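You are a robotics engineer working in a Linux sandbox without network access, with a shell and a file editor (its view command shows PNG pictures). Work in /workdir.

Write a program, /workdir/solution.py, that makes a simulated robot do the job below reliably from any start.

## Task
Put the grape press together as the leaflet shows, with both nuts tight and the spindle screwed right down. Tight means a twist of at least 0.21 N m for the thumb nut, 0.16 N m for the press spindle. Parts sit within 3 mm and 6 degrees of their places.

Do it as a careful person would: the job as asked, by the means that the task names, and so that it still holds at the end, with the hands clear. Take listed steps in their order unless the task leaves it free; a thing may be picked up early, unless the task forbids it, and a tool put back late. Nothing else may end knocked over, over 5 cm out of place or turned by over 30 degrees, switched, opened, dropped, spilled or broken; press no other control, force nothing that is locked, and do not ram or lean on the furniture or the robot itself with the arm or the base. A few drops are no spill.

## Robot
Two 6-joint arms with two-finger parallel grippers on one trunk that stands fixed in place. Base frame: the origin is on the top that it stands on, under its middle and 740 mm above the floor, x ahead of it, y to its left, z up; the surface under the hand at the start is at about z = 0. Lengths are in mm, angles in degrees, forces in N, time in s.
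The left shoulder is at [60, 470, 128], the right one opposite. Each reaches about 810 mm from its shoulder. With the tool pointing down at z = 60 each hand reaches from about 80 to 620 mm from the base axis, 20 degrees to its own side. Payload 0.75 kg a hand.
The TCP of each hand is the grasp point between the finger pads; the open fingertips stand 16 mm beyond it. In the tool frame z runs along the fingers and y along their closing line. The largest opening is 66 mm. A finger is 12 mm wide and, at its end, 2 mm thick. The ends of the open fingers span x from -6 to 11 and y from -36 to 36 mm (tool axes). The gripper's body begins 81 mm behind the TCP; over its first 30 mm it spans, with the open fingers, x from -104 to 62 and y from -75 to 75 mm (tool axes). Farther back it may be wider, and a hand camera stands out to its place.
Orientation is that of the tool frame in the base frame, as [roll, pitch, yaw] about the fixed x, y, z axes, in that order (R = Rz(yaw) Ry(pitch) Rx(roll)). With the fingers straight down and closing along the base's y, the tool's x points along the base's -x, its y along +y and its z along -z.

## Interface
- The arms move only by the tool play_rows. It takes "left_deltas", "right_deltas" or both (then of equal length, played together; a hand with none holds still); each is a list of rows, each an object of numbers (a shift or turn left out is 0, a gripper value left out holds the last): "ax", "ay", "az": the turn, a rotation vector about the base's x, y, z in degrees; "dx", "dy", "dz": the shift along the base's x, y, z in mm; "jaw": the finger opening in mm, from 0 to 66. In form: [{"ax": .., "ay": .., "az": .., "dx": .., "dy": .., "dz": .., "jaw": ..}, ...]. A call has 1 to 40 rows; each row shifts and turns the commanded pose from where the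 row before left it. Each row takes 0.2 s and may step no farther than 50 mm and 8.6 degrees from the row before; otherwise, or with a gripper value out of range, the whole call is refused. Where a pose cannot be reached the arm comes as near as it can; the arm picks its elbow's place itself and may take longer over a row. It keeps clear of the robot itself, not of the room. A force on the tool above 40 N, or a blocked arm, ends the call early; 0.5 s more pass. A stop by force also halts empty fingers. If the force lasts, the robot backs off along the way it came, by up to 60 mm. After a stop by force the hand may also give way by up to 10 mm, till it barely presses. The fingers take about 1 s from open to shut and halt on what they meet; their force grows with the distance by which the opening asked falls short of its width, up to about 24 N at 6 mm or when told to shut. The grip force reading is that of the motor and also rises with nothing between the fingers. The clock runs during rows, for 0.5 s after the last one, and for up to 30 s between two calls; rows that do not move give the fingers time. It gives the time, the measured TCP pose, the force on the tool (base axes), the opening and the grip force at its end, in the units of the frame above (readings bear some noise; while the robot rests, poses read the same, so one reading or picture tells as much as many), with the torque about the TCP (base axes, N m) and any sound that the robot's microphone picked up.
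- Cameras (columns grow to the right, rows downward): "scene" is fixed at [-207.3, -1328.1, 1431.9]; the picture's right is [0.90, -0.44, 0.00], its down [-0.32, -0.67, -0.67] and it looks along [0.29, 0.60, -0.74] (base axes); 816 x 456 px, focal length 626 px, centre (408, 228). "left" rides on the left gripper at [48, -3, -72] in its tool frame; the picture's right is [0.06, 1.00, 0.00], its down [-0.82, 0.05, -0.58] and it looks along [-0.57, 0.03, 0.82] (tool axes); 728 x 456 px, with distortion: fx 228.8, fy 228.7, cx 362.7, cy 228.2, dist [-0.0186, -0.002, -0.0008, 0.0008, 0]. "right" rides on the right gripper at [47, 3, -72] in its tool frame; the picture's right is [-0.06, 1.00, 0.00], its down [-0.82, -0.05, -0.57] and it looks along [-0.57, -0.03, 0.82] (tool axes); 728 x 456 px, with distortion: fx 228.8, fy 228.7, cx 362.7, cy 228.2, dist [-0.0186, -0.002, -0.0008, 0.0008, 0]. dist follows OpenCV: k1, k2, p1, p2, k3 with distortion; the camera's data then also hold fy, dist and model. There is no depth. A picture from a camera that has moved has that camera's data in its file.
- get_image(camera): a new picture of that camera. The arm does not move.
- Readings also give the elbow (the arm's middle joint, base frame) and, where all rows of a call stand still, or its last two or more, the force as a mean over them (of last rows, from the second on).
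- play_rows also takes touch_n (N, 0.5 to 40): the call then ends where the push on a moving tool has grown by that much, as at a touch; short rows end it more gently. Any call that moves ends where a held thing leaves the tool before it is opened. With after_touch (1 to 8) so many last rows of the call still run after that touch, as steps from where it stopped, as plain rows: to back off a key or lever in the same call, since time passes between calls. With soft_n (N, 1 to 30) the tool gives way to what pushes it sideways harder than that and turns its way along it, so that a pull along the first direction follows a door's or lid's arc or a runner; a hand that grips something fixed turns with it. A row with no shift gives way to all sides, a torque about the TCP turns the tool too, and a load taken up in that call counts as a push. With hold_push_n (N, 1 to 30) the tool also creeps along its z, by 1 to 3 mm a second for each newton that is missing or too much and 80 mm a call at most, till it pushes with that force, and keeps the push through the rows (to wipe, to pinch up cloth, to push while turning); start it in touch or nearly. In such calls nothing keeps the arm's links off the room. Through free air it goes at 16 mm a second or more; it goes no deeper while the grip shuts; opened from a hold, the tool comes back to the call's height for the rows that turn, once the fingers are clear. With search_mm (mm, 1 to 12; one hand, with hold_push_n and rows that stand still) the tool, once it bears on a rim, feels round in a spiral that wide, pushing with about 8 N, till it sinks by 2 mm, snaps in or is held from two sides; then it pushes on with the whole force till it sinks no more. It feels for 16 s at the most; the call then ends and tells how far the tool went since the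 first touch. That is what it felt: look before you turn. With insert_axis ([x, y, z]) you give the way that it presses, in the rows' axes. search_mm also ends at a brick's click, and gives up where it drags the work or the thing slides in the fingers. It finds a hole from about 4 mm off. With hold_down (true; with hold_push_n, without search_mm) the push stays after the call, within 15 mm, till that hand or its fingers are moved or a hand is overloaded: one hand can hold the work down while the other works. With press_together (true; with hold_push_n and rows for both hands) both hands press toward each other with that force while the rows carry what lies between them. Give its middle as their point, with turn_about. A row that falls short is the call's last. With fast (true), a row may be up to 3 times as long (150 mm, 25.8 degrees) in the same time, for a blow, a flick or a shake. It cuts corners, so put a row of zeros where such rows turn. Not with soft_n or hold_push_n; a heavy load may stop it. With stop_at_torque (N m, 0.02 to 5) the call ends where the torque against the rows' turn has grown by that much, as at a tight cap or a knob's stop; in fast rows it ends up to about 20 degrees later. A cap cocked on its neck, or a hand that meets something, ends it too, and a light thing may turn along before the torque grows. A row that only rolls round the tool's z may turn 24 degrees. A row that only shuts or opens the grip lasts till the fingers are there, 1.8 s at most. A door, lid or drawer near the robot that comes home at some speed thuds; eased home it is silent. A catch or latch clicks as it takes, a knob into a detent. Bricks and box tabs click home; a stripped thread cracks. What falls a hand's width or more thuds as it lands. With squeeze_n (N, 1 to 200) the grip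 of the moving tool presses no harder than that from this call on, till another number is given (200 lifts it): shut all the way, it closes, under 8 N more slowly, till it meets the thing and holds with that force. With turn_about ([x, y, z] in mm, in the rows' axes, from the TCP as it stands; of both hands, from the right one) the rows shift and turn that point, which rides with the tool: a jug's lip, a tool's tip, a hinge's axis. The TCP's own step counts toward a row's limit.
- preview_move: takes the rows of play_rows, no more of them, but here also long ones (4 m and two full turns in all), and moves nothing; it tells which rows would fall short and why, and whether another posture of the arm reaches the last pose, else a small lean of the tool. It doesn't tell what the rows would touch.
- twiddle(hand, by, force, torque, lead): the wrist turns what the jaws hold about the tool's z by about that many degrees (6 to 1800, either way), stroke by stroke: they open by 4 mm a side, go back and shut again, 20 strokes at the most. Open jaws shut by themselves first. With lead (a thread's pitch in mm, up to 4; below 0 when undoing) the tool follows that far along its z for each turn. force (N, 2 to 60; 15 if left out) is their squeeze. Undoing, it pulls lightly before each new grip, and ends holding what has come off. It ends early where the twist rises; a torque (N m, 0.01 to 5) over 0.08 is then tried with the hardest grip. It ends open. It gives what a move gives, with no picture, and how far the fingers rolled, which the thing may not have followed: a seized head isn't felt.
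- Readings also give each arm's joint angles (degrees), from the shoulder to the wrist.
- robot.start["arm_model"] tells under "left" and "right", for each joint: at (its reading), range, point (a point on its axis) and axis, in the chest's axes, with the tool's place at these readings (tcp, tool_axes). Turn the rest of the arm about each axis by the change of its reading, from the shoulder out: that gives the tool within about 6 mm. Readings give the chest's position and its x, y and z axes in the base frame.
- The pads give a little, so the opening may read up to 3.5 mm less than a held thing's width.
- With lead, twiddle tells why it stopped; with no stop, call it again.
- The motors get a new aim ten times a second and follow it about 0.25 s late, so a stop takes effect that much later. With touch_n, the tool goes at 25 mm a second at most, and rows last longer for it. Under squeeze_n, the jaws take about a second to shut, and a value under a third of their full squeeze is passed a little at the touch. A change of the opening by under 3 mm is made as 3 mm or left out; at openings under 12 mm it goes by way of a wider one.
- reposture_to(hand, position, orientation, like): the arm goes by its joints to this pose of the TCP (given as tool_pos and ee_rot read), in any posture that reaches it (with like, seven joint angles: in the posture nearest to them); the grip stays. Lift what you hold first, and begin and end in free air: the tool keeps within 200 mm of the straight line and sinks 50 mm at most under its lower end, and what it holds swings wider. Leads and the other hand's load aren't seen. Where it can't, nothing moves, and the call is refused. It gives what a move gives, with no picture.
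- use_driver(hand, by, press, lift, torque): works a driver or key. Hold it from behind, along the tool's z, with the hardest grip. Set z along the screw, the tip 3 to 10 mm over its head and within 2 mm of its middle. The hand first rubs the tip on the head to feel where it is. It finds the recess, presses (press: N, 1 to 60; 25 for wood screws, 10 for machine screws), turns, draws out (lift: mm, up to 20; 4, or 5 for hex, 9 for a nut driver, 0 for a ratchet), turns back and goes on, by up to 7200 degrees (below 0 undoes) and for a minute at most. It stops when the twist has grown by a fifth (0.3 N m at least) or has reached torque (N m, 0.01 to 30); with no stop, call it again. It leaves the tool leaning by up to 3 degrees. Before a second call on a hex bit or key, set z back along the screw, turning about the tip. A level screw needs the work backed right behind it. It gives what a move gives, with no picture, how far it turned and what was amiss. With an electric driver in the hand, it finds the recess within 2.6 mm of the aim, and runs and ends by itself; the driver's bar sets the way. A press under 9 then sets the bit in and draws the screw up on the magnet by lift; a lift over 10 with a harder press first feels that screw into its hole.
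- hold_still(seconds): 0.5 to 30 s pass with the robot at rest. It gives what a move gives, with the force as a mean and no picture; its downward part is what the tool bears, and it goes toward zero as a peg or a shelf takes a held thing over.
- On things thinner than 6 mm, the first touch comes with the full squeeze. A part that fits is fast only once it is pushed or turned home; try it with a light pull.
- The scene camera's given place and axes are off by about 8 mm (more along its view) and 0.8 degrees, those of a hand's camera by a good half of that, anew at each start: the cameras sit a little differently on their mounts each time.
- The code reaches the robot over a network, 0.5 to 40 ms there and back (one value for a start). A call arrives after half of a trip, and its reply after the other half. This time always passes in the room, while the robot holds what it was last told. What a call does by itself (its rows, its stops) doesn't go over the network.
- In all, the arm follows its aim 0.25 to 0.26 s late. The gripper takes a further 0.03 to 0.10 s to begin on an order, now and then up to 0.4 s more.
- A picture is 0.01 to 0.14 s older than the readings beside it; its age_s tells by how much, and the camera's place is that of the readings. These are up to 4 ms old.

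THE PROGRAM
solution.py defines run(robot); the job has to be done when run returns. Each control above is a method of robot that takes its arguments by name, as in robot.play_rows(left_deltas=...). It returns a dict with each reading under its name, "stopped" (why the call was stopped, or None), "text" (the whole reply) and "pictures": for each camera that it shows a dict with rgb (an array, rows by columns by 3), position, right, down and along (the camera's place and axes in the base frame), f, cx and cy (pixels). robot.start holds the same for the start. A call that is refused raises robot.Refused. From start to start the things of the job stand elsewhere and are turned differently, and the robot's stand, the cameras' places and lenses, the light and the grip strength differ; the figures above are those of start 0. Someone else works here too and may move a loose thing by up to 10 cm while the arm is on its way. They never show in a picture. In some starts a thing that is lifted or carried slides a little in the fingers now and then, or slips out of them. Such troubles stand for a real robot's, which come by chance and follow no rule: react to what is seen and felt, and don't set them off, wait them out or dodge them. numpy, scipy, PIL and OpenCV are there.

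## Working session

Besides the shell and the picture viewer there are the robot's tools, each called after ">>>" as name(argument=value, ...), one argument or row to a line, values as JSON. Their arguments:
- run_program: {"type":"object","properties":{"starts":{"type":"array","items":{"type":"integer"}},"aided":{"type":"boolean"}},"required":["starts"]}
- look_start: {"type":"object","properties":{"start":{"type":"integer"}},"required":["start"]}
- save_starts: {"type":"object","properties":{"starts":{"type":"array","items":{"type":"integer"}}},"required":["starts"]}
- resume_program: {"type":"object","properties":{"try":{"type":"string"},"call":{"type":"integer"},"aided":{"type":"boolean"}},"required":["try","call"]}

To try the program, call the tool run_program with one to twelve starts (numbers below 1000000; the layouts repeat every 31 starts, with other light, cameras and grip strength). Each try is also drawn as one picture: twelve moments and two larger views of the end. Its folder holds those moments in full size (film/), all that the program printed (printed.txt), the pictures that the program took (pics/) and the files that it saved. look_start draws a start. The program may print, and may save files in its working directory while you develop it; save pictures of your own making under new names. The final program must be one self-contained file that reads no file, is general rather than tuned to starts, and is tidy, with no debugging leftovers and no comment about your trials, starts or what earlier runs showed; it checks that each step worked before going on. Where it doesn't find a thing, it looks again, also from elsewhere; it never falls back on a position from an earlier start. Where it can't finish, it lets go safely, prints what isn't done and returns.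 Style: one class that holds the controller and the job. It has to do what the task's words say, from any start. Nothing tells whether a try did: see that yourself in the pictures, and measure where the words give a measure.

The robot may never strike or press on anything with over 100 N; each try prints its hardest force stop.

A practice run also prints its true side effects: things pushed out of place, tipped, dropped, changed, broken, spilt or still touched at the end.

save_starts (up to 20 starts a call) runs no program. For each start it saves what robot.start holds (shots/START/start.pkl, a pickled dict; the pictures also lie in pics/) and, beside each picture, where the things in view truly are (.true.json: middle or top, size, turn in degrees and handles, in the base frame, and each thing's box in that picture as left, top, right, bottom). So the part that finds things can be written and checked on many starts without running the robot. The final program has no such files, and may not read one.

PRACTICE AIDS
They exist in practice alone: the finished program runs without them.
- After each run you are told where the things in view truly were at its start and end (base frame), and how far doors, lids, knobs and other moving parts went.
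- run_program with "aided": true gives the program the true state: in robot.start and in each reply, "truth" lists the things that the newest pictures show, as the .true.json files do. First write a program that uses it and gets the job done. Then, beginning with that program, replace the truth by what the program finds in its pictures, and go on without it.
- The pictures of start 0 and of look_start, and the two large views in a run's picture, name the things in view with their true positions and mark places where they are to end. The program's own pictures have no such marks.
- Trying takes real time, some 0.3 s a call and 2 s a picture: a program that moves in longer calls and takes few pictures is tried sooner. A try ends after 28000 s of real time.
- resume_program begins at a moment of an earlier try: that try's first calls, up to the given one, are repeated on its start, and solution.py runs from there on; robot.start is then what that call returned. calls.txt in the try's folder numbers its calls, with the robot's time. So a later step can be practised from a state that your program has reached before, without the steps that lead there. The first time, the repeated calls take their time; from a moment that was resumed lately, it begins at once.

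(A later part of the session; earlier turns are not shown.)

```bash
cd /workdir; ls; cd dev; python sm.py 042_start43 042_start4 042_start3 042_start6
```

```text
__pycache__
dev
pics
runs
shots
solution.py
src
start0
tmp
# 042_start43
  79 + 79 stock  t=213 cpu=98 
 102 + 23 drain  t=239 cpu=100  [drain r w17 t2 c0.1] L1 6.1 0.4
 128 + 26 stave  t=275 cpu=106  [stave r w28 t10 c3.3] L5 8.3 -0.5
 158 + 30 stave  t=314 cpu=113  [stave l w12 t30 c5.9] L4 7.2 0.0
 184 + 26 stave  t=350 cpu=119  [stave l w12 t20 c3.0] L2 4.3 -0.7
 226 + 42 stave  t=399 cpu=126  [stave l w12 t10 c2.0] L4 15.2 15.4 L8 14.0 5.1 0.5
 260 + 34 stave  t=439 cpu=131  [stave l w12 t10 c1.6] L5 3.1 3.4 2.4
 291 + 31 stave  t=476 cpu=135  [stave l w12 t0 c1.2] L7 6.7 0.1
 322 + 31 stave  t=516 cpu=140  [stave l w12 t0 c1.2] L4 6.2 0.5
 352 + 30 stave  t=559 cpu=145  [stave r w12 t10 c1.4] L4 6.0 1.4
 380 + 28 stave  t=594 cpu=149  [stave r w12 t10 c1.1] L3 6.9 0.9
 409 + 29 stave  t=630 cpu=154  [stave r w12 t10 c1.4] L3 8.3 1.6 1.3
 450 + 41 stave  t=678 cpu=159  [stave r w12 t0 c0.7] L8 17.2 17.2 L7 8.7 0.5
 485 + 35 stave  t=722 cpu=164  [stave r w12 t0 c0.9] L2 18.2 18.0 L7 L0 8.4 0.5
 516 + 31 hoop   t=763 cpu=170  [hoop l w19 t1 c3.1] L4 7.1 2.0 0.7
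 555 + 39 pressing t=836 cpu=188  [press r w34 t0 c0.1] blind L7 72.3 -0.9
 691 +136 beam   t=1018 cpu=221  [beam l w32 t12 c9.5] -1.2 [beam r w32 t20 c6.8] <592 the force on the tool passed its limit> !!the arm was stopped on its way. <597 the force on the tool passed its limit> !!the arm was stopped on its way. <600 the force on the tool passed its limit> !!the arm was stopped on its way. <603 the force on the tool passed its limit> !!the arm was stopped on its way. <606 the force on the tool passed its limit> !!the arm
1058 +367 end    t=1511 cpu=389  [thumb l w30 t24 c5.9] L8 L3 11.1 11.0 L8 11.1 9.8 L3 L0 9.2 9.1 L5 10.1 9.7 L5 10.1 9.5 L5 9.9 9.4 L4 10.0 10.0 L7 10.6 10.2 L3 10.2 10.0 L5 L8 12.6 12.0 L4 12.3 11.9 L4 L7 13.2 13.0 L5 11.3 11.3 L8 L4 L4 13.2 13.1 !!the thumb nut does not go in. 1.8 0.9 [thumb l w30 t20 c3.2] blind L10 10.3 8.9 L12 L7 8.6 8.7 L8 L6 13.0 12.1 L4 L1 11.9 12.0 L5 11.5 10.6 L11 L6 13.1 -1.3 -2.5 !!the thumb nut does not sit in its pla
# 042_start4
  81 + 81 stock  t=219 cpu=108 
 109 + 28 drain  t=252 cpu=110  [drain r w17 t10 c0.7] L6 13.3 6.4 -0.6
 165 + 56 stave  t=333 cpu=122  [stave r w12 t36 c4.7] L1 14.7 14.6 L2 14.6 14.8 L2 13.6 13.5 L1 L8 7.0 -1.2
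 191 + 26 stave  t=372 cpu=128  [stave l w28 t10 c4.1] L5 6.7 -0.4
 222 + 31 stave  t=412 cpu=135  [stave l w12 t20 c2.0] L6 L0 4.4 -0.4
 248 + 26 stave  t=446 cpu=140  [stave l w12 t10 c1.1] L3 6.8 0.2
 305 + 57 stave  t=523 cpu=155  [stave l w12 t10 c1.5] L2 19.2 19.2 L3 19.6 18.3 L4 17.3 16.1 L3 L1 L0 8.9 2.4 2.0
 336 + 31 stave  t=565 cpu=162  [stave r w12 t10 c1.4] L3 2.8 -0.2
 369 + 33 stave  t=602 cpu=169  [stave r w12 t10 c1.2] L4 L2 L1 10.1 4.3 -0.3
 417 + 48 stave  t=670 cpu=179  [stave r w12 t10 c1.4] L4 17.8 17.6 L2 19.5 19.5 L2 4.8 -0.5
 441 + 24 stave  t=703 cpu=184  [stave r w12 t0 c0.8] L0 6.9 -0.1
 469 + 28 stave  t=740 cpu=189  [stave r w12 t0 c1.0] L3 6.0 0.1
 499 + 30 stave  t=778 cpu=194  [stave l w12 t0 c0.8] L8 6.2 1.5
 553 + 54 stave  t=851 cpu=207  [stave l w12 t0 c1.0] L4 16.9 16.0 L1 16.0 15.5 L4 L7 6.8 1.1
 602 + 49 hoop   t=937 cpu=239  [hoop l w19 t1 c2.9] blind L3 6.3 8.2 8.0 L3 6.7 8.4 8.3 L5 8.3 0.6
 634 + 32 pressing t=1001 cpu=256  [press r w34 t20 c1.2] blind L5 71.0 -0.9
 728 + 94 beam   t=1142 cpu=309  [beam l w32 t20 c2.4] blind L4 L4 32.2 26.9 L4 L12 L12 34.5 34.3 L12 34.1 26.6 -0.3
 757 + 29 thumb  t=1178 cpu=315  [thumb l w30 t1 c0.6] L2 8.8 8.7 L2 2.4 -2.2
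 802 + 45 thumb  t=1345 cpu=323  stance left 0 g175.8 g177. g175.7 g174.2 g172.2 g171.1 stop g167.2 tw0.10 tw0.24 tw0.31 tw0.39
 844 + 42 thumb  t=1430 cpu=359  [thumb l w30 t43 c6.0] blind L1 L1 9.6 9.5 L1 L2 -0.1 -0.1
1031 +187 end    t=1755 cpu=387  stance right 28 g177.4 g177.3 g175.8 g174. g172.4 g170.8 stop g170.1 tw-0.11 tw0.00 tw0.05 tw0.13 tw0.15 tw0.30 <985 the held thing left the tool; the comma> !!the fingers slid off the thumb nut. stance right 28 !!the thumb nut is not seen on its thread. stance right 28 !!the thumb nut is not seen on its thread. stance right 28 !!the thumb nut is not seen on its thread. stance right 28 !!the thumb nut is not seen on
# 042_start3
  79 + 79 stock  t=202 cpu=96 
 107 + 28 drain  t=232 cpu=99  [drain r w17 t11 c1.6] L4 8.5 -0.2
 132 + 25 stave  t=266 cpu=105  [stave l w28 t10 c3.1] L1 4.7 -0.6
 158 + 26 stave  t=300 cpu=110  [stave l w28 t10 c3.6] L5 5.6 -0.3
 196 + 38 stave  t=343 cpu=116  [stave l w12 t20 c2.0] L10 7.9 -0.5
 245 + 49 stave  t=397 cpu=122  [stave r w12 t10 c2.4] L2 16.5 16.3 L12 15.0 3.2 1.4
 271 + 26 stave  t=428 cpu=127  [stave r w12 t20 c1.5] L3 5.9 -0.1
 316 + 45 stave  t=475 cpu=132  [stave r w12 t0 c1.7] L4 L1 14.7 14.4 L6 L4 6.3 -0.4
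 342 + 26 stave  t=509 cpu=137  [stave r w12 t10 c1.3] L4 12.8 3.3 -0.9
 370 + 28 stave  t=542 cpu=141  [stave r w12 t0 c1.1] L4 3.2 -0.6
 397 + 27 stave  t=579 cpu=146  [stave l w12 t10 c1.6] L4 6.9 -0.0
 440 + 43 stave  t=629 cpu=153  [stave l w12 t10 c1.2] L4 L6 5.5 0.4
 469 + 29 stave  t=669 cpu=157  [stave l w12 t0 c0.9] L5 9.4 1.7 1.1
 496 + 27 stave  t=708 cpu=161  [stave l w12 t0 c0.9] L1 4.1 1.6 1.6
 532 + 36 hoop   t=750 cpu=167  [hoop l w19 t1 c2.5] L6 L6 8.5 4.8 5.0
 565 + 33 pressing t=792 cpu=172  [press r w34 t20 c1.7] L7 70.2 1.7 1.3
 601 + 36 beam   t=863 cpu=192  [beam l w32 t0 c0.3] blind L7 29.1 13.1 -0.8
 656 + 55 thumb  t=942 cpu=207  [thumb l w30 t25 c5.3] L1 12.3 12.2 L5 12.0 6.0 L5 11.5 11.5 L6 10.3 3.5 -1.5
 734 + 78 end    t=1082 cpu=235  stance left 0 g176. !!the thumb nut is not seen on its thread. stance left 0 g175.9 !!the thumb nut is not seen on its thread. stance left 0 g176.3 !!the thumb nut is not seen on its thread. stance left 0 g176. !!the thumb nut is not seen on its thread. stance left 0 g176.3 !!the thumb nut is not seen on its thread. stance left 0 g176.1 !!the thumb nut is not seen on its thread. stance left 0 g176.1 !!the thumb nut 
# 042_start6
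  79 + 79 stock  t=210 cpu=92 
 104 + 25 drain  t=238 cpu=94  [drain r w17 t2 c0.1] L4 8.4 0.4
 130 + 26 stave  t=277 cpu=101  [stave l w12 t30 c5.1] L3 4.2 -1.2
 155 + 25 stave  t=315 cpu=106  [stave r w28 t10 c4.2] L3 6.2 -0.6
 185 + 30 stave  t=358 cpu=113  [stave l w12 t10 c2.7] L4 L3 6.2 0.4
 211 + 26 stave  t=391 cpu=119  [stave l w12 t20 c2.3] L4 5.5 -0.7
 241 + 30 stave  t=430 cpu=124  [stave l w12 t0 c1.3] L3 6.2 -0.4
 272 + 31 stave  t=469 cpu=130  [stave l w12 t0 c1.4] L7 5.9 -0.6
 320 + 48 stave  t=523 cpu=135  [stave l w12 t10 c1.4] L11 14.4 14.4 L3 9.7 4.8 -0.7
 344 + 24 stave  t=560 cpu=141  [stave r w12 t10 c1.2] L1 5.0 1.1
 390 + 46 stave  t=627 cpu=149  [stave r w12 t10 c1.6] L6 15.2 15.1 L4 15.1 15.2 L2 6.8 0.2
 424 + 34 stave  t=668 cpu=153  [stave r w12 t10 c1.2] L6 15.8 15.9 L3 7.0 0.7
 447 + 23 stave  t=700 cpu=158  [stave r w12 t0 c0.7] L2 8.9 0.8
 473 + 26 stave  t=736 cpu=162  [stave r w12 t0 c0.9] L3 6.3 2.0 1.7
 499 + 26 hoop   t=773 cpu=167  [hoop l w19 t1 c3.0] L3 6.1 6.8 6.8
 537 + 38 pressing t=846 cpu=188  [press r w34 t0 c0.1] blind L8 71.1 0.7
 601 + 64 beam   t=970 cpu=224  [beam l w32 t36 c11.0] -0.9 [beam r w32 t30 c5.0] blind L5 L3 35.2 28.4 -2.9
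 642 + 41 thumb  t=1031 cpu=239  [thumb l w30 t31 c2.6] blind L4 9.4 9.3 L3 blind L5 8.6 -1.8 -3.3
 728 + 86 thumb  t=1284 cpu=248  stance right 14 g177.8 g176.9 g176. g173.8 g172.4 g170.6 stop g168.6 tw0.14 tw0.29 tw0.33 tw0.37 tw0.39
 756 + 28 thumb  t=1318 cpu=253  [thumb l w30 t24 c4.7] L3 5.4 2.5 2.0
 841 + 85 thumb  t=1557 cpu=269  stance right 0 g177. g177. g175.9 g174.1 !!the thumb nut is not seen on its thread. stance right 0 g172.5 g172.7 g171.7 stop g169.4 !!the fingers did not get round the thumb nut. stance right 0 g169.3 g169.5 tw-0.20 g168.9 tw0.31 tw0.42
 866 + 25 spindle t=1601 cpu=278  [spind r w9 t38 c2.9] L3 30.2 -1.1
 928 + 62 spindle t=1829 cpu=289  stance right 0 g139.7 g139.5 g136.2 g133.9 g131. g129.1 stop g128.4 tw0.23 tw0.31 tw0.29
 933 +  5 end    t=1834 cpu=289 
```

```bash
cd /workdir/src; wc -l *.py; cat i_screw.py j_job.py
```

```text
   179 a_geo.py
   115 b_shape.py
   100 c_parts.py
   297 d_see.py
   135 e_hand.py
   221 f_move.py
   195 g_look.py
   352 h_handle.py
   124 i_screw.py
   268 j_job.py
     5 s0.py
     7 s1.py
     6 s2.py
    22 s3.py
   106 x_dev.py
    14 x_prev.py
    65 x_survey.py
  2211 total

    # ------------------------------------------------------------ screwing

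    def stance(self, thing):
        """The arm, the least leaning turn of its tool and the lean with which it can roll over the thing."""
        spot = carry(thing.pose, (0, 0, thing.shape.thread.grip))
        arms = sorted(self.arms.values(), key=lambda arm: apart(thing.pose, SHOULDER[arm.side]))
        for lean, arm, aside in product(range(0, 40, 2), arms, (0, 45, 90)):
            facing = heading(spot - SHOULDER[arm.side][:3, 3])
            turn = pointing(facing - aside * arm.outward, lean) @ about(2, -aside * arm.outward)
            postures = [self.posture(arm, shift(*spot) @ turn @ shift(*-TIPS) @ shift(z=-back))
                        for back in (0, thing.shape.thread.lift + 8)]
            if all(joints is not None for joints in postures) and postures[0][2] > 52 - lean / 2:
                return arm, turn, lean
        raise Setback(f"the {thing.name} is out of reach")

    def rolled(self, aim, angle, step=8.3):
        """Aims that turn the wrist alone to this angle."""
        return list(np.linspace(aim, np.r_[aim[:5], angle], int(abs(angle - aim[5]) / step) + 2)[1:])

    def wrist_twist(self, arm):
        return np.dot(arm.torque, -links(arm.side, arm.joints)[2][:3, 2])

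    def height_on_thread(self, thing):
        return (inverse(self.pan.pose) @ thing.pose)[2, 3] - thing.shape.thread.seat

    def gauge(self, arm, thing):
        """Sees how far down a thing is on its thread, and how it is turned."""
        view = self.view(self.snap(arm))
        self.observe(view, self.pan, 2)
        turns = (0, -15, 15, -35, 35, -60, 60, 90) if thing.shape.period else (0,)
        for turn in turns:
            result = best_fit(view, thing.shape, thing.pose @ about(2, turn), (0.5, 0.5, 3, 0.7, 0.7, 10), 5, self.solids([thing]), enough=0.6)
            if result.match > 0.45:
                change = twist(inverse(thing.pose) @ result.pose)
                thing.pose = thing.pose @ frame((0, 0, change[2]), (0, 0, change[5]))
                return
        raise Setback(f"the {thing.name} is not seen on its thread")

    def steady(self, arm, joints, slack):
        """Gets the fingertips to where these joints have them, in height to within slack; tells whether it did."""
        for _ in range(10):
            if not arm.sure:   # after a stop the aim is unknown, but it is no farther from a free arm than friction allows
                arm.aim = np.clip(arm.aim, *np.sort(arm.joints + self.leads(arm, arm.joints), axis=0))
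            tips = carry(self.tool(arm), TIPS)
            off = tips - carry(self.tool(arm, joints), TIPS)
            goal = self.spare_wrist(arm, joints, TIPS, 1.5)
            if length(off[:2]) < 2.8 and abs(joints[5] - arm.joints[5]) < 8:
                if abs(off[2]) < slack:
                    return True
                goal = arm.joints.copy()
                goal[2] += np.degrees(off[2] / length(tips[:2] - links(arm.side, goal)[0][:2, 3]))
            self.play(arm, [goal if joint_room(arm.side, goal) > 0 else joints], learn=True, rest=True)
        return False

    def take_turn(self, arm, thing, turn, first, look):
        """Lets go of a thing that is being screwed and gets ready for a new grip, with the wrist rolled back to about first."""
        thread = thing.shape.thread

        def joints(back):
            rolls = np.arange(first, first + max(thing.shape.period, 1), 2)
            roll = rolls[np.abs((turn @ about(2, rolls))[:, :3, 1] @ thing.pose[:3, 1]).argmin()]
            spot = carry(thing.pose, (0, 0, thread.grip - np.clip(self.height_on_thread(thing) / 2, 0, 2.5)))
            return self.reaching(arm, shift(*spot) @ turn @ about(2, roll) @ shift(*-TIPS) @ shift(z=-back), 4)

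        if thread.lift:
            lifted = np.r_[joints(thread.lift)[:5], arm.joints[5]]
            self.play(arm, list(np.linspace(arm.joints, lifted, 4)[1:]) + [lifted] + self.rolled(lifted, joints(0)[5]), jaw=thread.opening)
        else:
            self.send(arm, self.rolled(arm.aim, joints(0)[5]), jaw=thread.opening)
        if look:
            self.gauge(arm, thing)
        if thread.lift:
            self.steady(arm, joints(thread.lift), 6)
            self.glide(arm, joints(0), 8, rest=True)
        if not self.steady(arm, joints(0), thread.slack + np.clip(self.height_on_thread(thing) / 3, 0, 1.5)):
            raise Setback(f"the fingers did not get round the {thing.name}")

    def wind(self, arm, thing, angle, step, **options):
        """Grips the thing and turns it on till the wrist is at this angle; tells whether nothing stopped it."""
        before = arm.joints[5]
        ran = self.send(arm, self.rolled(arm.aim, angle, step), jaw=0, **options)
        if not self.holds(arm):
            raise Setback(f"the fingers slid off the {thing.name}")
        turned = arm.joints[5] - before
        thing.pose = thing.pose @ frame((0, 0, -turned / 360 * thing.shape.thread.pitch), (0, 0, -turned))
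        return ran

    def tighten(self, arm, thing):
        """Turns on in small steps; tells whether the twist got high enough, or so high that the fingers slip."""
        twists, thread = [0], thing.shape.thread
        for _ in range(6):
            self.wind(arm, thing, arm.aim[5] + 3.5, 2)
            twists.append(self.wrist_twist(arm))
            if twists[-1] > thread.tight + 0.16 or thread.tight + 0.07 < twists[-2] > twists[-1] - 0.02:
                return True
        return False

    def screw_down(self, thing):
        thread = thing.shape.thread
        arm, turn, lean = self.stance(thing)
        swing = 90 if thing.shape.period else 115 if lean < 10 else np.degrees(np.arcsin(0.16 / np.sin(np.radians(lean))))
        hold = inverse(thing.pose) @ shift(*carry(thing.pose, (0, 0, thread.grip))) @ turn @ shift(*-TIPS)
        self.inspect(arm, thing, thing.pose @ hold)
        self.approach(arm, thing, hold, thread.width)
        self.gauge(arm, thing)
        arm.width, middle, unseen = thread.width, arm.joints[5], np.inf
        if not thread.lift:
            self.glide(arm, self.reaching(arm, thing.pose @ hold, 4), 8, rest=True)
        for _ in range(int(thread.turns * 180 / swing) + 12):
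            self.take_turn(arm, thing, turn, -swing - thing.shape.period / 6, look := unseen > 400)
            ran = self.wind(arm, thing, middle + swing, 8.3 if self.height_on_thread(thing) > 2.5 else 6, stop_at_torque=0.17 + lean / 600)
            unseen = (0 if look else unseen) + 2 * swing
            if not ran:
                self.relax(arm)
                self.take_turn(arm, thing, turn, -10 - thing.shape.period / 2, True)
                thing.firm = self.height_on_thread(thing) < 2.5 and self.tighten(arm, thing)
                if thing.firm:
                    break
        self.relax(arm)
        self.set_jaw(arm, thread.opening)
        self.glide(arm, self.backed_off(arm, self.tool(arm), thing), 8)
        if not thing.firm:
            raise Setback(f"the {thing.name} does not screw down")

    # ------------------------------------------------------------ the job

    def stock_rack(self, rack):
        """Sees which of the rack's staves still stand in it; the others are lost."""
        view = self.view(self.look_at(self.nearest_arm(rack.pose), carry(rack.pose, (0, 0, 60)), 270))
        self.observe(view, rack)
        for stave in self.named("stave"):
            if stave.base is rack and not self.behold_member(view, stave, stave.pose):
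                stave.base, stave.firm, stave.lost = None, False, True

    def search(self, thing):
        """Finds a thing again that was moved or has fallen."""
        if thing is self.pan:
            return self.find_pan_again()
        if thing.base is not None and thing.base is not self.pan and not thing.lost:
            self.search(thing.base)
            return self.stock_rack(thing.base)
        members = [member for member in self.things if member.base is thing]
        looks = looks_of(thing.shape)
        if members:
            looks = [at_rest(joined([(member.shape, inverse(thing.pose) @ member.pose) for member in [thing] + members]),
                             np.eye(4), 360, thing.shape.patch)]
        arm, thing.lost = self.nearest_arm(thing.pose), True
        shots = []
        for swing in (0, 65, -65):
            with suppress(Setback):
                shots.append(self.look_at(arm, (*thing.pose[:2, 3], 20), 330, swing=swing, lean=10))
        own, pose = self.find(arm, looks, [shots], [thing] + members)
        if own is None and shots and not members:
            own, pose = self.find_stray(thing, shots)
        if own is None:
            own, pose = self.find(arm, looks, self.surveys(arm), [thing] + members)
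        if own is None:
            raise Setback(f"the {thing.name} was not found")
        turn = min(symmetries(thing.shape), key=lambda turn: length(twist(inverse(thing.pose) @ pose @ own.rest @ turn)[3:]))
        self.relocate(thing, pose @ own.rest @ turn)
        thing.base, thing.rest, thing.lost = None, own.rest @ turn, False

    def rise(self, arm):
        """Takes the hand out of a tight spot."""
        if self.clearance(arm, arm.joints, self.obstacles(arm)) < 12:
            self.relax(arm)
            tool = self.tool(arm)
            for way in (50, 35, 20):
                if (joints := self.posture(arm, shift(z=way) @ tool if arm.held else tool @ shift(z=-way), 8)) is not None:
                    self.glide(arm, joints, 8)
                    break

    def set_aside(self, arm):
        """Puts down what the hand holds."""
        thing, options = arm.held, []
        thing.pose = self.tool(arm) @ arm.grip
        for place in self.resting_places(thing, [arm.side])[:15]:
            rise, solids = self.headroom(thing, seat_of(place), place.depth), self.obstacles(arm)
            for turn in symmetries(thing.shape):
                effort = self.effort(arm, seat_of(place) @ inverse(arm.grip @ turn), arm.width, place.depth, rise, solids)
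                options.append((effort + len(options) / 50, place, turn))
        cost, place, turn = min(options, key=lambda option: option[0], default=(np.inf, None, None))
        if cost == np.inf:
            raise Setback(f"there is no place to put the {thing.name} down")
        arm.grip, arm.first_grip = arm.grip @ turn, arm.first_grip @ turn
        self.put(arm, place)

    def recover(self):
        """After a setback: frees the hands and finds what is lost."""
        for arm in self.arms.values():
            arm.watching = False
            if arm.held and not self.holds(arm):
                arm.held.pose, arm.held.lost, arm.held = self.tool(arm) @ arm.grip, True, None
            self.rise(arm)
        for arm in self.arms.values():
            if arm.held:
                self.set_aside(arm)
        for thing in self.things:
            if thing.lost:
                self.search(thing)

    def get_bearings(self):
        """Clears the hands from the middle, takes pictures of the table, and calibrates the arms on the pan."""
        for arm in self.arms.values():
            self.take_aim(arm)
            self.play(arm, np.linspace(arm.joints, arm.joints + (0, -7, 0, 0, 4, 0), 4)[1:])
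        for arm in self.arms.values():
            arm.shots = self.survey(arm, 330)
        self.calibrate([shot for arm in self.arms.values() for shot in arm.shots])
        leaflets = self.candidates([shot for arm in self.arms.values() for shot in arm.shots[2:]], LEAFLET, self.solids(), 20)
        self.wall = max(self.wall, left_edge(map(self.view, self.arms["left"].shots)) + 30)
        self.unknown[0] = box((100, 800), (-700, 700), (0, 100))
        if leaflets and leaflets[0].match > 0.6:
            self.add("leaflet", LEAFLET, leaflets[0].pose)
            del self.unknown[1]

    def take_stock(self):
        """Finds the next of the things on the table. The block is only in the way, and need not be found."""
        side, name, own = self.wanted[0]
        arm = self.arms[side]
        outlooks = chain((arm.shots, self.other(arm).shots), self.surveys(arm))
        look, pose = self.find(arm, [FULL_RACK] if own is RACK else looks_of(own), outlooks)
        if look is not None:
            thing = self.add(name, own, pose @ look.rest)
            thing.rest, self.wall = look.rest, max(self.wall, carry(pose, look.edges[:, :3])[:, 1].max() + 45)
            for slot in SLOTS if own is RACK else ():
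                self.add("stave", STAVE, pose @ slot, thing)
        elif own is not BLOCK:
            raise Setback(f"the {name} was not found")
        del self.wanted[0]
        if not self.wanted:
            del self.unknown[0]

    def named(self, name):
        return [thing for thing in self.things if thing.name == name]

    def find_pan_again(self):
        """Looks for the pan, with all that is fitted to it, where it was and then all around."""
        old, arm = level(self.pan.pose), self.nearest_arm(self.pan.pose)
        for swing in (0, 40, -40):
            view = self.view(self.look_at(arm, carry(old, (0, 0, 60)), 360, swing=swing, lean=10))
            places, results = [old] + likely_places(view, PAN, 2) + likely_places(view, FITTED_HOOP, 2), [NO_FIT]
            for place, turn in product(places, (0, -8, 8, -15, 15)):
                self.relocate(self.pan, shift(*place[:2, 3] - old[:2, 3]) @ old @ about(2, turn))
                results.append(self.behold(view, self.pan, 10) or NO_FIT)
            found = merit(result := max(results, key=merit)) > 0.45
            self.relocate(self.pan, result.pose if found else old)
            if found:
                self.pan.lost = False
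                return
        raise Setback("the pan was not seen again")

    def bring(self, thing, options):
        """Picks the thing up for one of these places, by way of stopovers if need be; gives the plan."""
        for _ in range(3):
            if (plan := self.plan(thing, options)) is None:
                break
            self.pick(plan)
            if plan.place.base is self.pan:
                return plan
            self.put(plan.arm, plan.place)
        raise Setback(f"no grasp takes the {thing.name} to its place")

    def finish(self, plan, slack=3.5):
        """Puts the held part in its place and makes sure that it sits there, in doubt by looks from other sides."""
        arm, thing, place = plan.arm, plan.thing, plan.place

        def sits():
            off = inverse(seat_of(place)) @ thing.pose
            return seen and length(off[:3, 3]) < slack and tilt(off) < slack + 1

        self.put(arm, place)
        seen = self.inspect(arm, thing, self.tool(arm))
        for looker, swing in ((arm, 50), (self.other(arm), 0), (arm, -50)):
            if sits():
                break
            with suppress(Setback):
                view = self.view(self.look_at(looker, carry(seat_of(place), (0, 0, 50)), 230, swing=swing, lean=25))
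                seen |= bool(self.observe(view, self.pan, 8, 10)) and self.behold_member(view, thing, seat_of(place))
        if not sits():
            thing.base, thing.lost = None, True
            raise Setback(f"the {thing.name} does not sit in its place")
        thing.pose, thing.firm = seat_of(place), thing.shape.thread is None

    def fit_part(self, name, seat, depth):
        self.finish(self.bring(self.named(name)[0], [target(self.pan, seat, depth)]))

    def urgency(self, plan):
        """How much sooner than others a pocket should be filled: it may be hard now, or get so once the others are full."""
        crowd = [solid for seat in POCKETS if seat is not plan.place.seat for solid in placed(self.pan.pose @ seat, STAVE.solids)]
        later = min((cost for cost, *_ in self.efforts(plan.thing, [plan.place], plan.picks, crowd).values()), default=20)
        return (2 * max(plan.placing, later) + 6 * (abs(plan.place.seat[1, 3]) < 1)
                + apart(seat_of(plan.place), SHOULDER[plan.arm.side]) / 60 - 1.5 * plan.arm.parked)

    def next_stave(self):
        """The plan for the stave that had best go in next: a stray one, else that for the hardest pocket."""
        racked = [stave for stave in self.unfitted("stave") if stave.base is not None and stave.base is not self.pan]
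        for stave in (stave for stave in self.unfitted("stave") if all(stave is not other for other in racked)):
            if plan := self.plan(stave, self.vacant(stave, self.pockets())):
                return plan
        if not racked:
            return None
        tables = [self.efforts(racked[0], [pocket]) for pocket in self.vacant(racked[0], self.pockets())]
        plans = [[self.pair(stave, picks, places) for places in tables] for stave in racked for picks in [self.picks(stave)]]
        matches = zip(*linear_sum_assignment([[plan.cost if plan else 40 for plan in row] for row in plans]))
        if chosen := [plans[row][column] for row, column in matches if plans[row][column]]:
            return max(chosen, key=self.urgency)
        return next(filter(None, (self.stopover(stave, self.picks(stave), places) for stave in racked for places in tables)), None)

    def fit_stave(self, _):
        if (plan := self.next_stave()) is None:
            raise Setback("no grasp takes a stave to a pocket")
        self.pick(plan)
        if plan.place.base is self.pan:
            self.finish(plan)
        else:
            self.put(plan.arm, plan.place)

    def fit_screw(self, name, holes, top):
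        """Screws down the part that is on its thread; if none is, sets one on."""
        thing = max(self.unfitted(name), key=lambda thing: thing.base is self.pan)
        if thing.base is self.pan:
            return self.screw_down(thing)
        start, yaws = thing.shape.thread.start, range(0, thing.shape.period or 1, 15)
        options = [target(self.pan, shift(x, 0, start) @ about(2, yaw), top - start) for x, yaw in product(holes, yaws)]
        self.finish(self.bring(thing, self.vacant(thing, options)), 6)

    def unfitted(self, name):
        return [thing for thing in self.named(name) if not (thing.base is self.pan and thing.firm)]

    def persist(self, left, step, *details):
        """Repeats a step till nothing is left for it to do, and recovers from its setbacks."""
        in_vain, shaken = 0, False
        while (before := left()) or shaken:
            try:
                if shaken:
                    self.recover()
                shaken = False
                if before:
                    step(*details)
            except (Setback, self.robot.Refused) as setback:
                print(f"Setback: {setback}.")
                shaken = True
            in_vain = 0 if left() < before else in_vain + 1
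            if in_vain > MOST_TRIES:
                raise Setback("a step was tried too often")

    def steps(self):
        """The leaflet's steps: the parts' name, how they are fitted and where."""
        return (("drain board", self.fit_part, shift(z=FLOOR), RING_TOP - FLOOR),
                ("stave", self.fit_stave),
                ("hoop", self.fit_part, shift(z=HOOP_SEAT) @ about(2, 15), 14),
                ("pressing plate", self.fit_part, shift(z=PLATE_SEAT), HOOP_SEAT + 18 - PLATE_SEAT),
                ("beam", self.fit_part, shift(z=BEAM_SEAT), STUD_TOP - BEAM_SEAT),
                ("thumb nut", self.fit_screw, (-POST_RADIUS, POST_RADIUS), STUD_TOP),
                ("spindle", self.fit_screw, (0,), BEAM_SEAT + 28))

    def prepare(self):
        self.persist(lambda: self.pan is None, self.get_bearings)
        self.persist(lambda: len(self.wanted), self.take_stock)

    def assemble(self, steps):
        for name, step, *details in steps:
            self.persist(lambda: len(self.unfitted(name)), step, name, *details)

    def stand_down(self, arm):
        """Lets go of what the hand may still hold, on a free spot or else on what is below, and takes the hand clear."""
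        arm.watching = False
        with suppress(Setback, self.robot.Refused):
            self.rise(arm)
            if arm.held and self.holds(arm):
                self.set_aside(arm)
        with suppress(Setback, self.robot.Refused):
            if arm.held and self.holds(arm):
                self.sense(self.robot.play_rows(**{f"{arm.side}_deltas": [{"dz": -10}] * 40}, touch_n=18))
                arm.aim, arm.sure = arm.joints.copy(), False
                self.release(arm)
            arm.held = None
            self.park(arm)

    def do_job(self):
        try:
            self.prepare()
            self.assemble(self.steps())
        except (Setback, self.robot.Refused):
            print("Giving up.")
        finally:
            for arm in sorted(self.arms.values(), key=lambda arm: arm.parked):
                self.stand_down(arm)
            undone = [name for name, *_ in self.steps() if self.unfitted(name) or not self.named(name)]
            print(f"Not fitted: {', '.join(undone)}." if undone else "The press is put together.")
```

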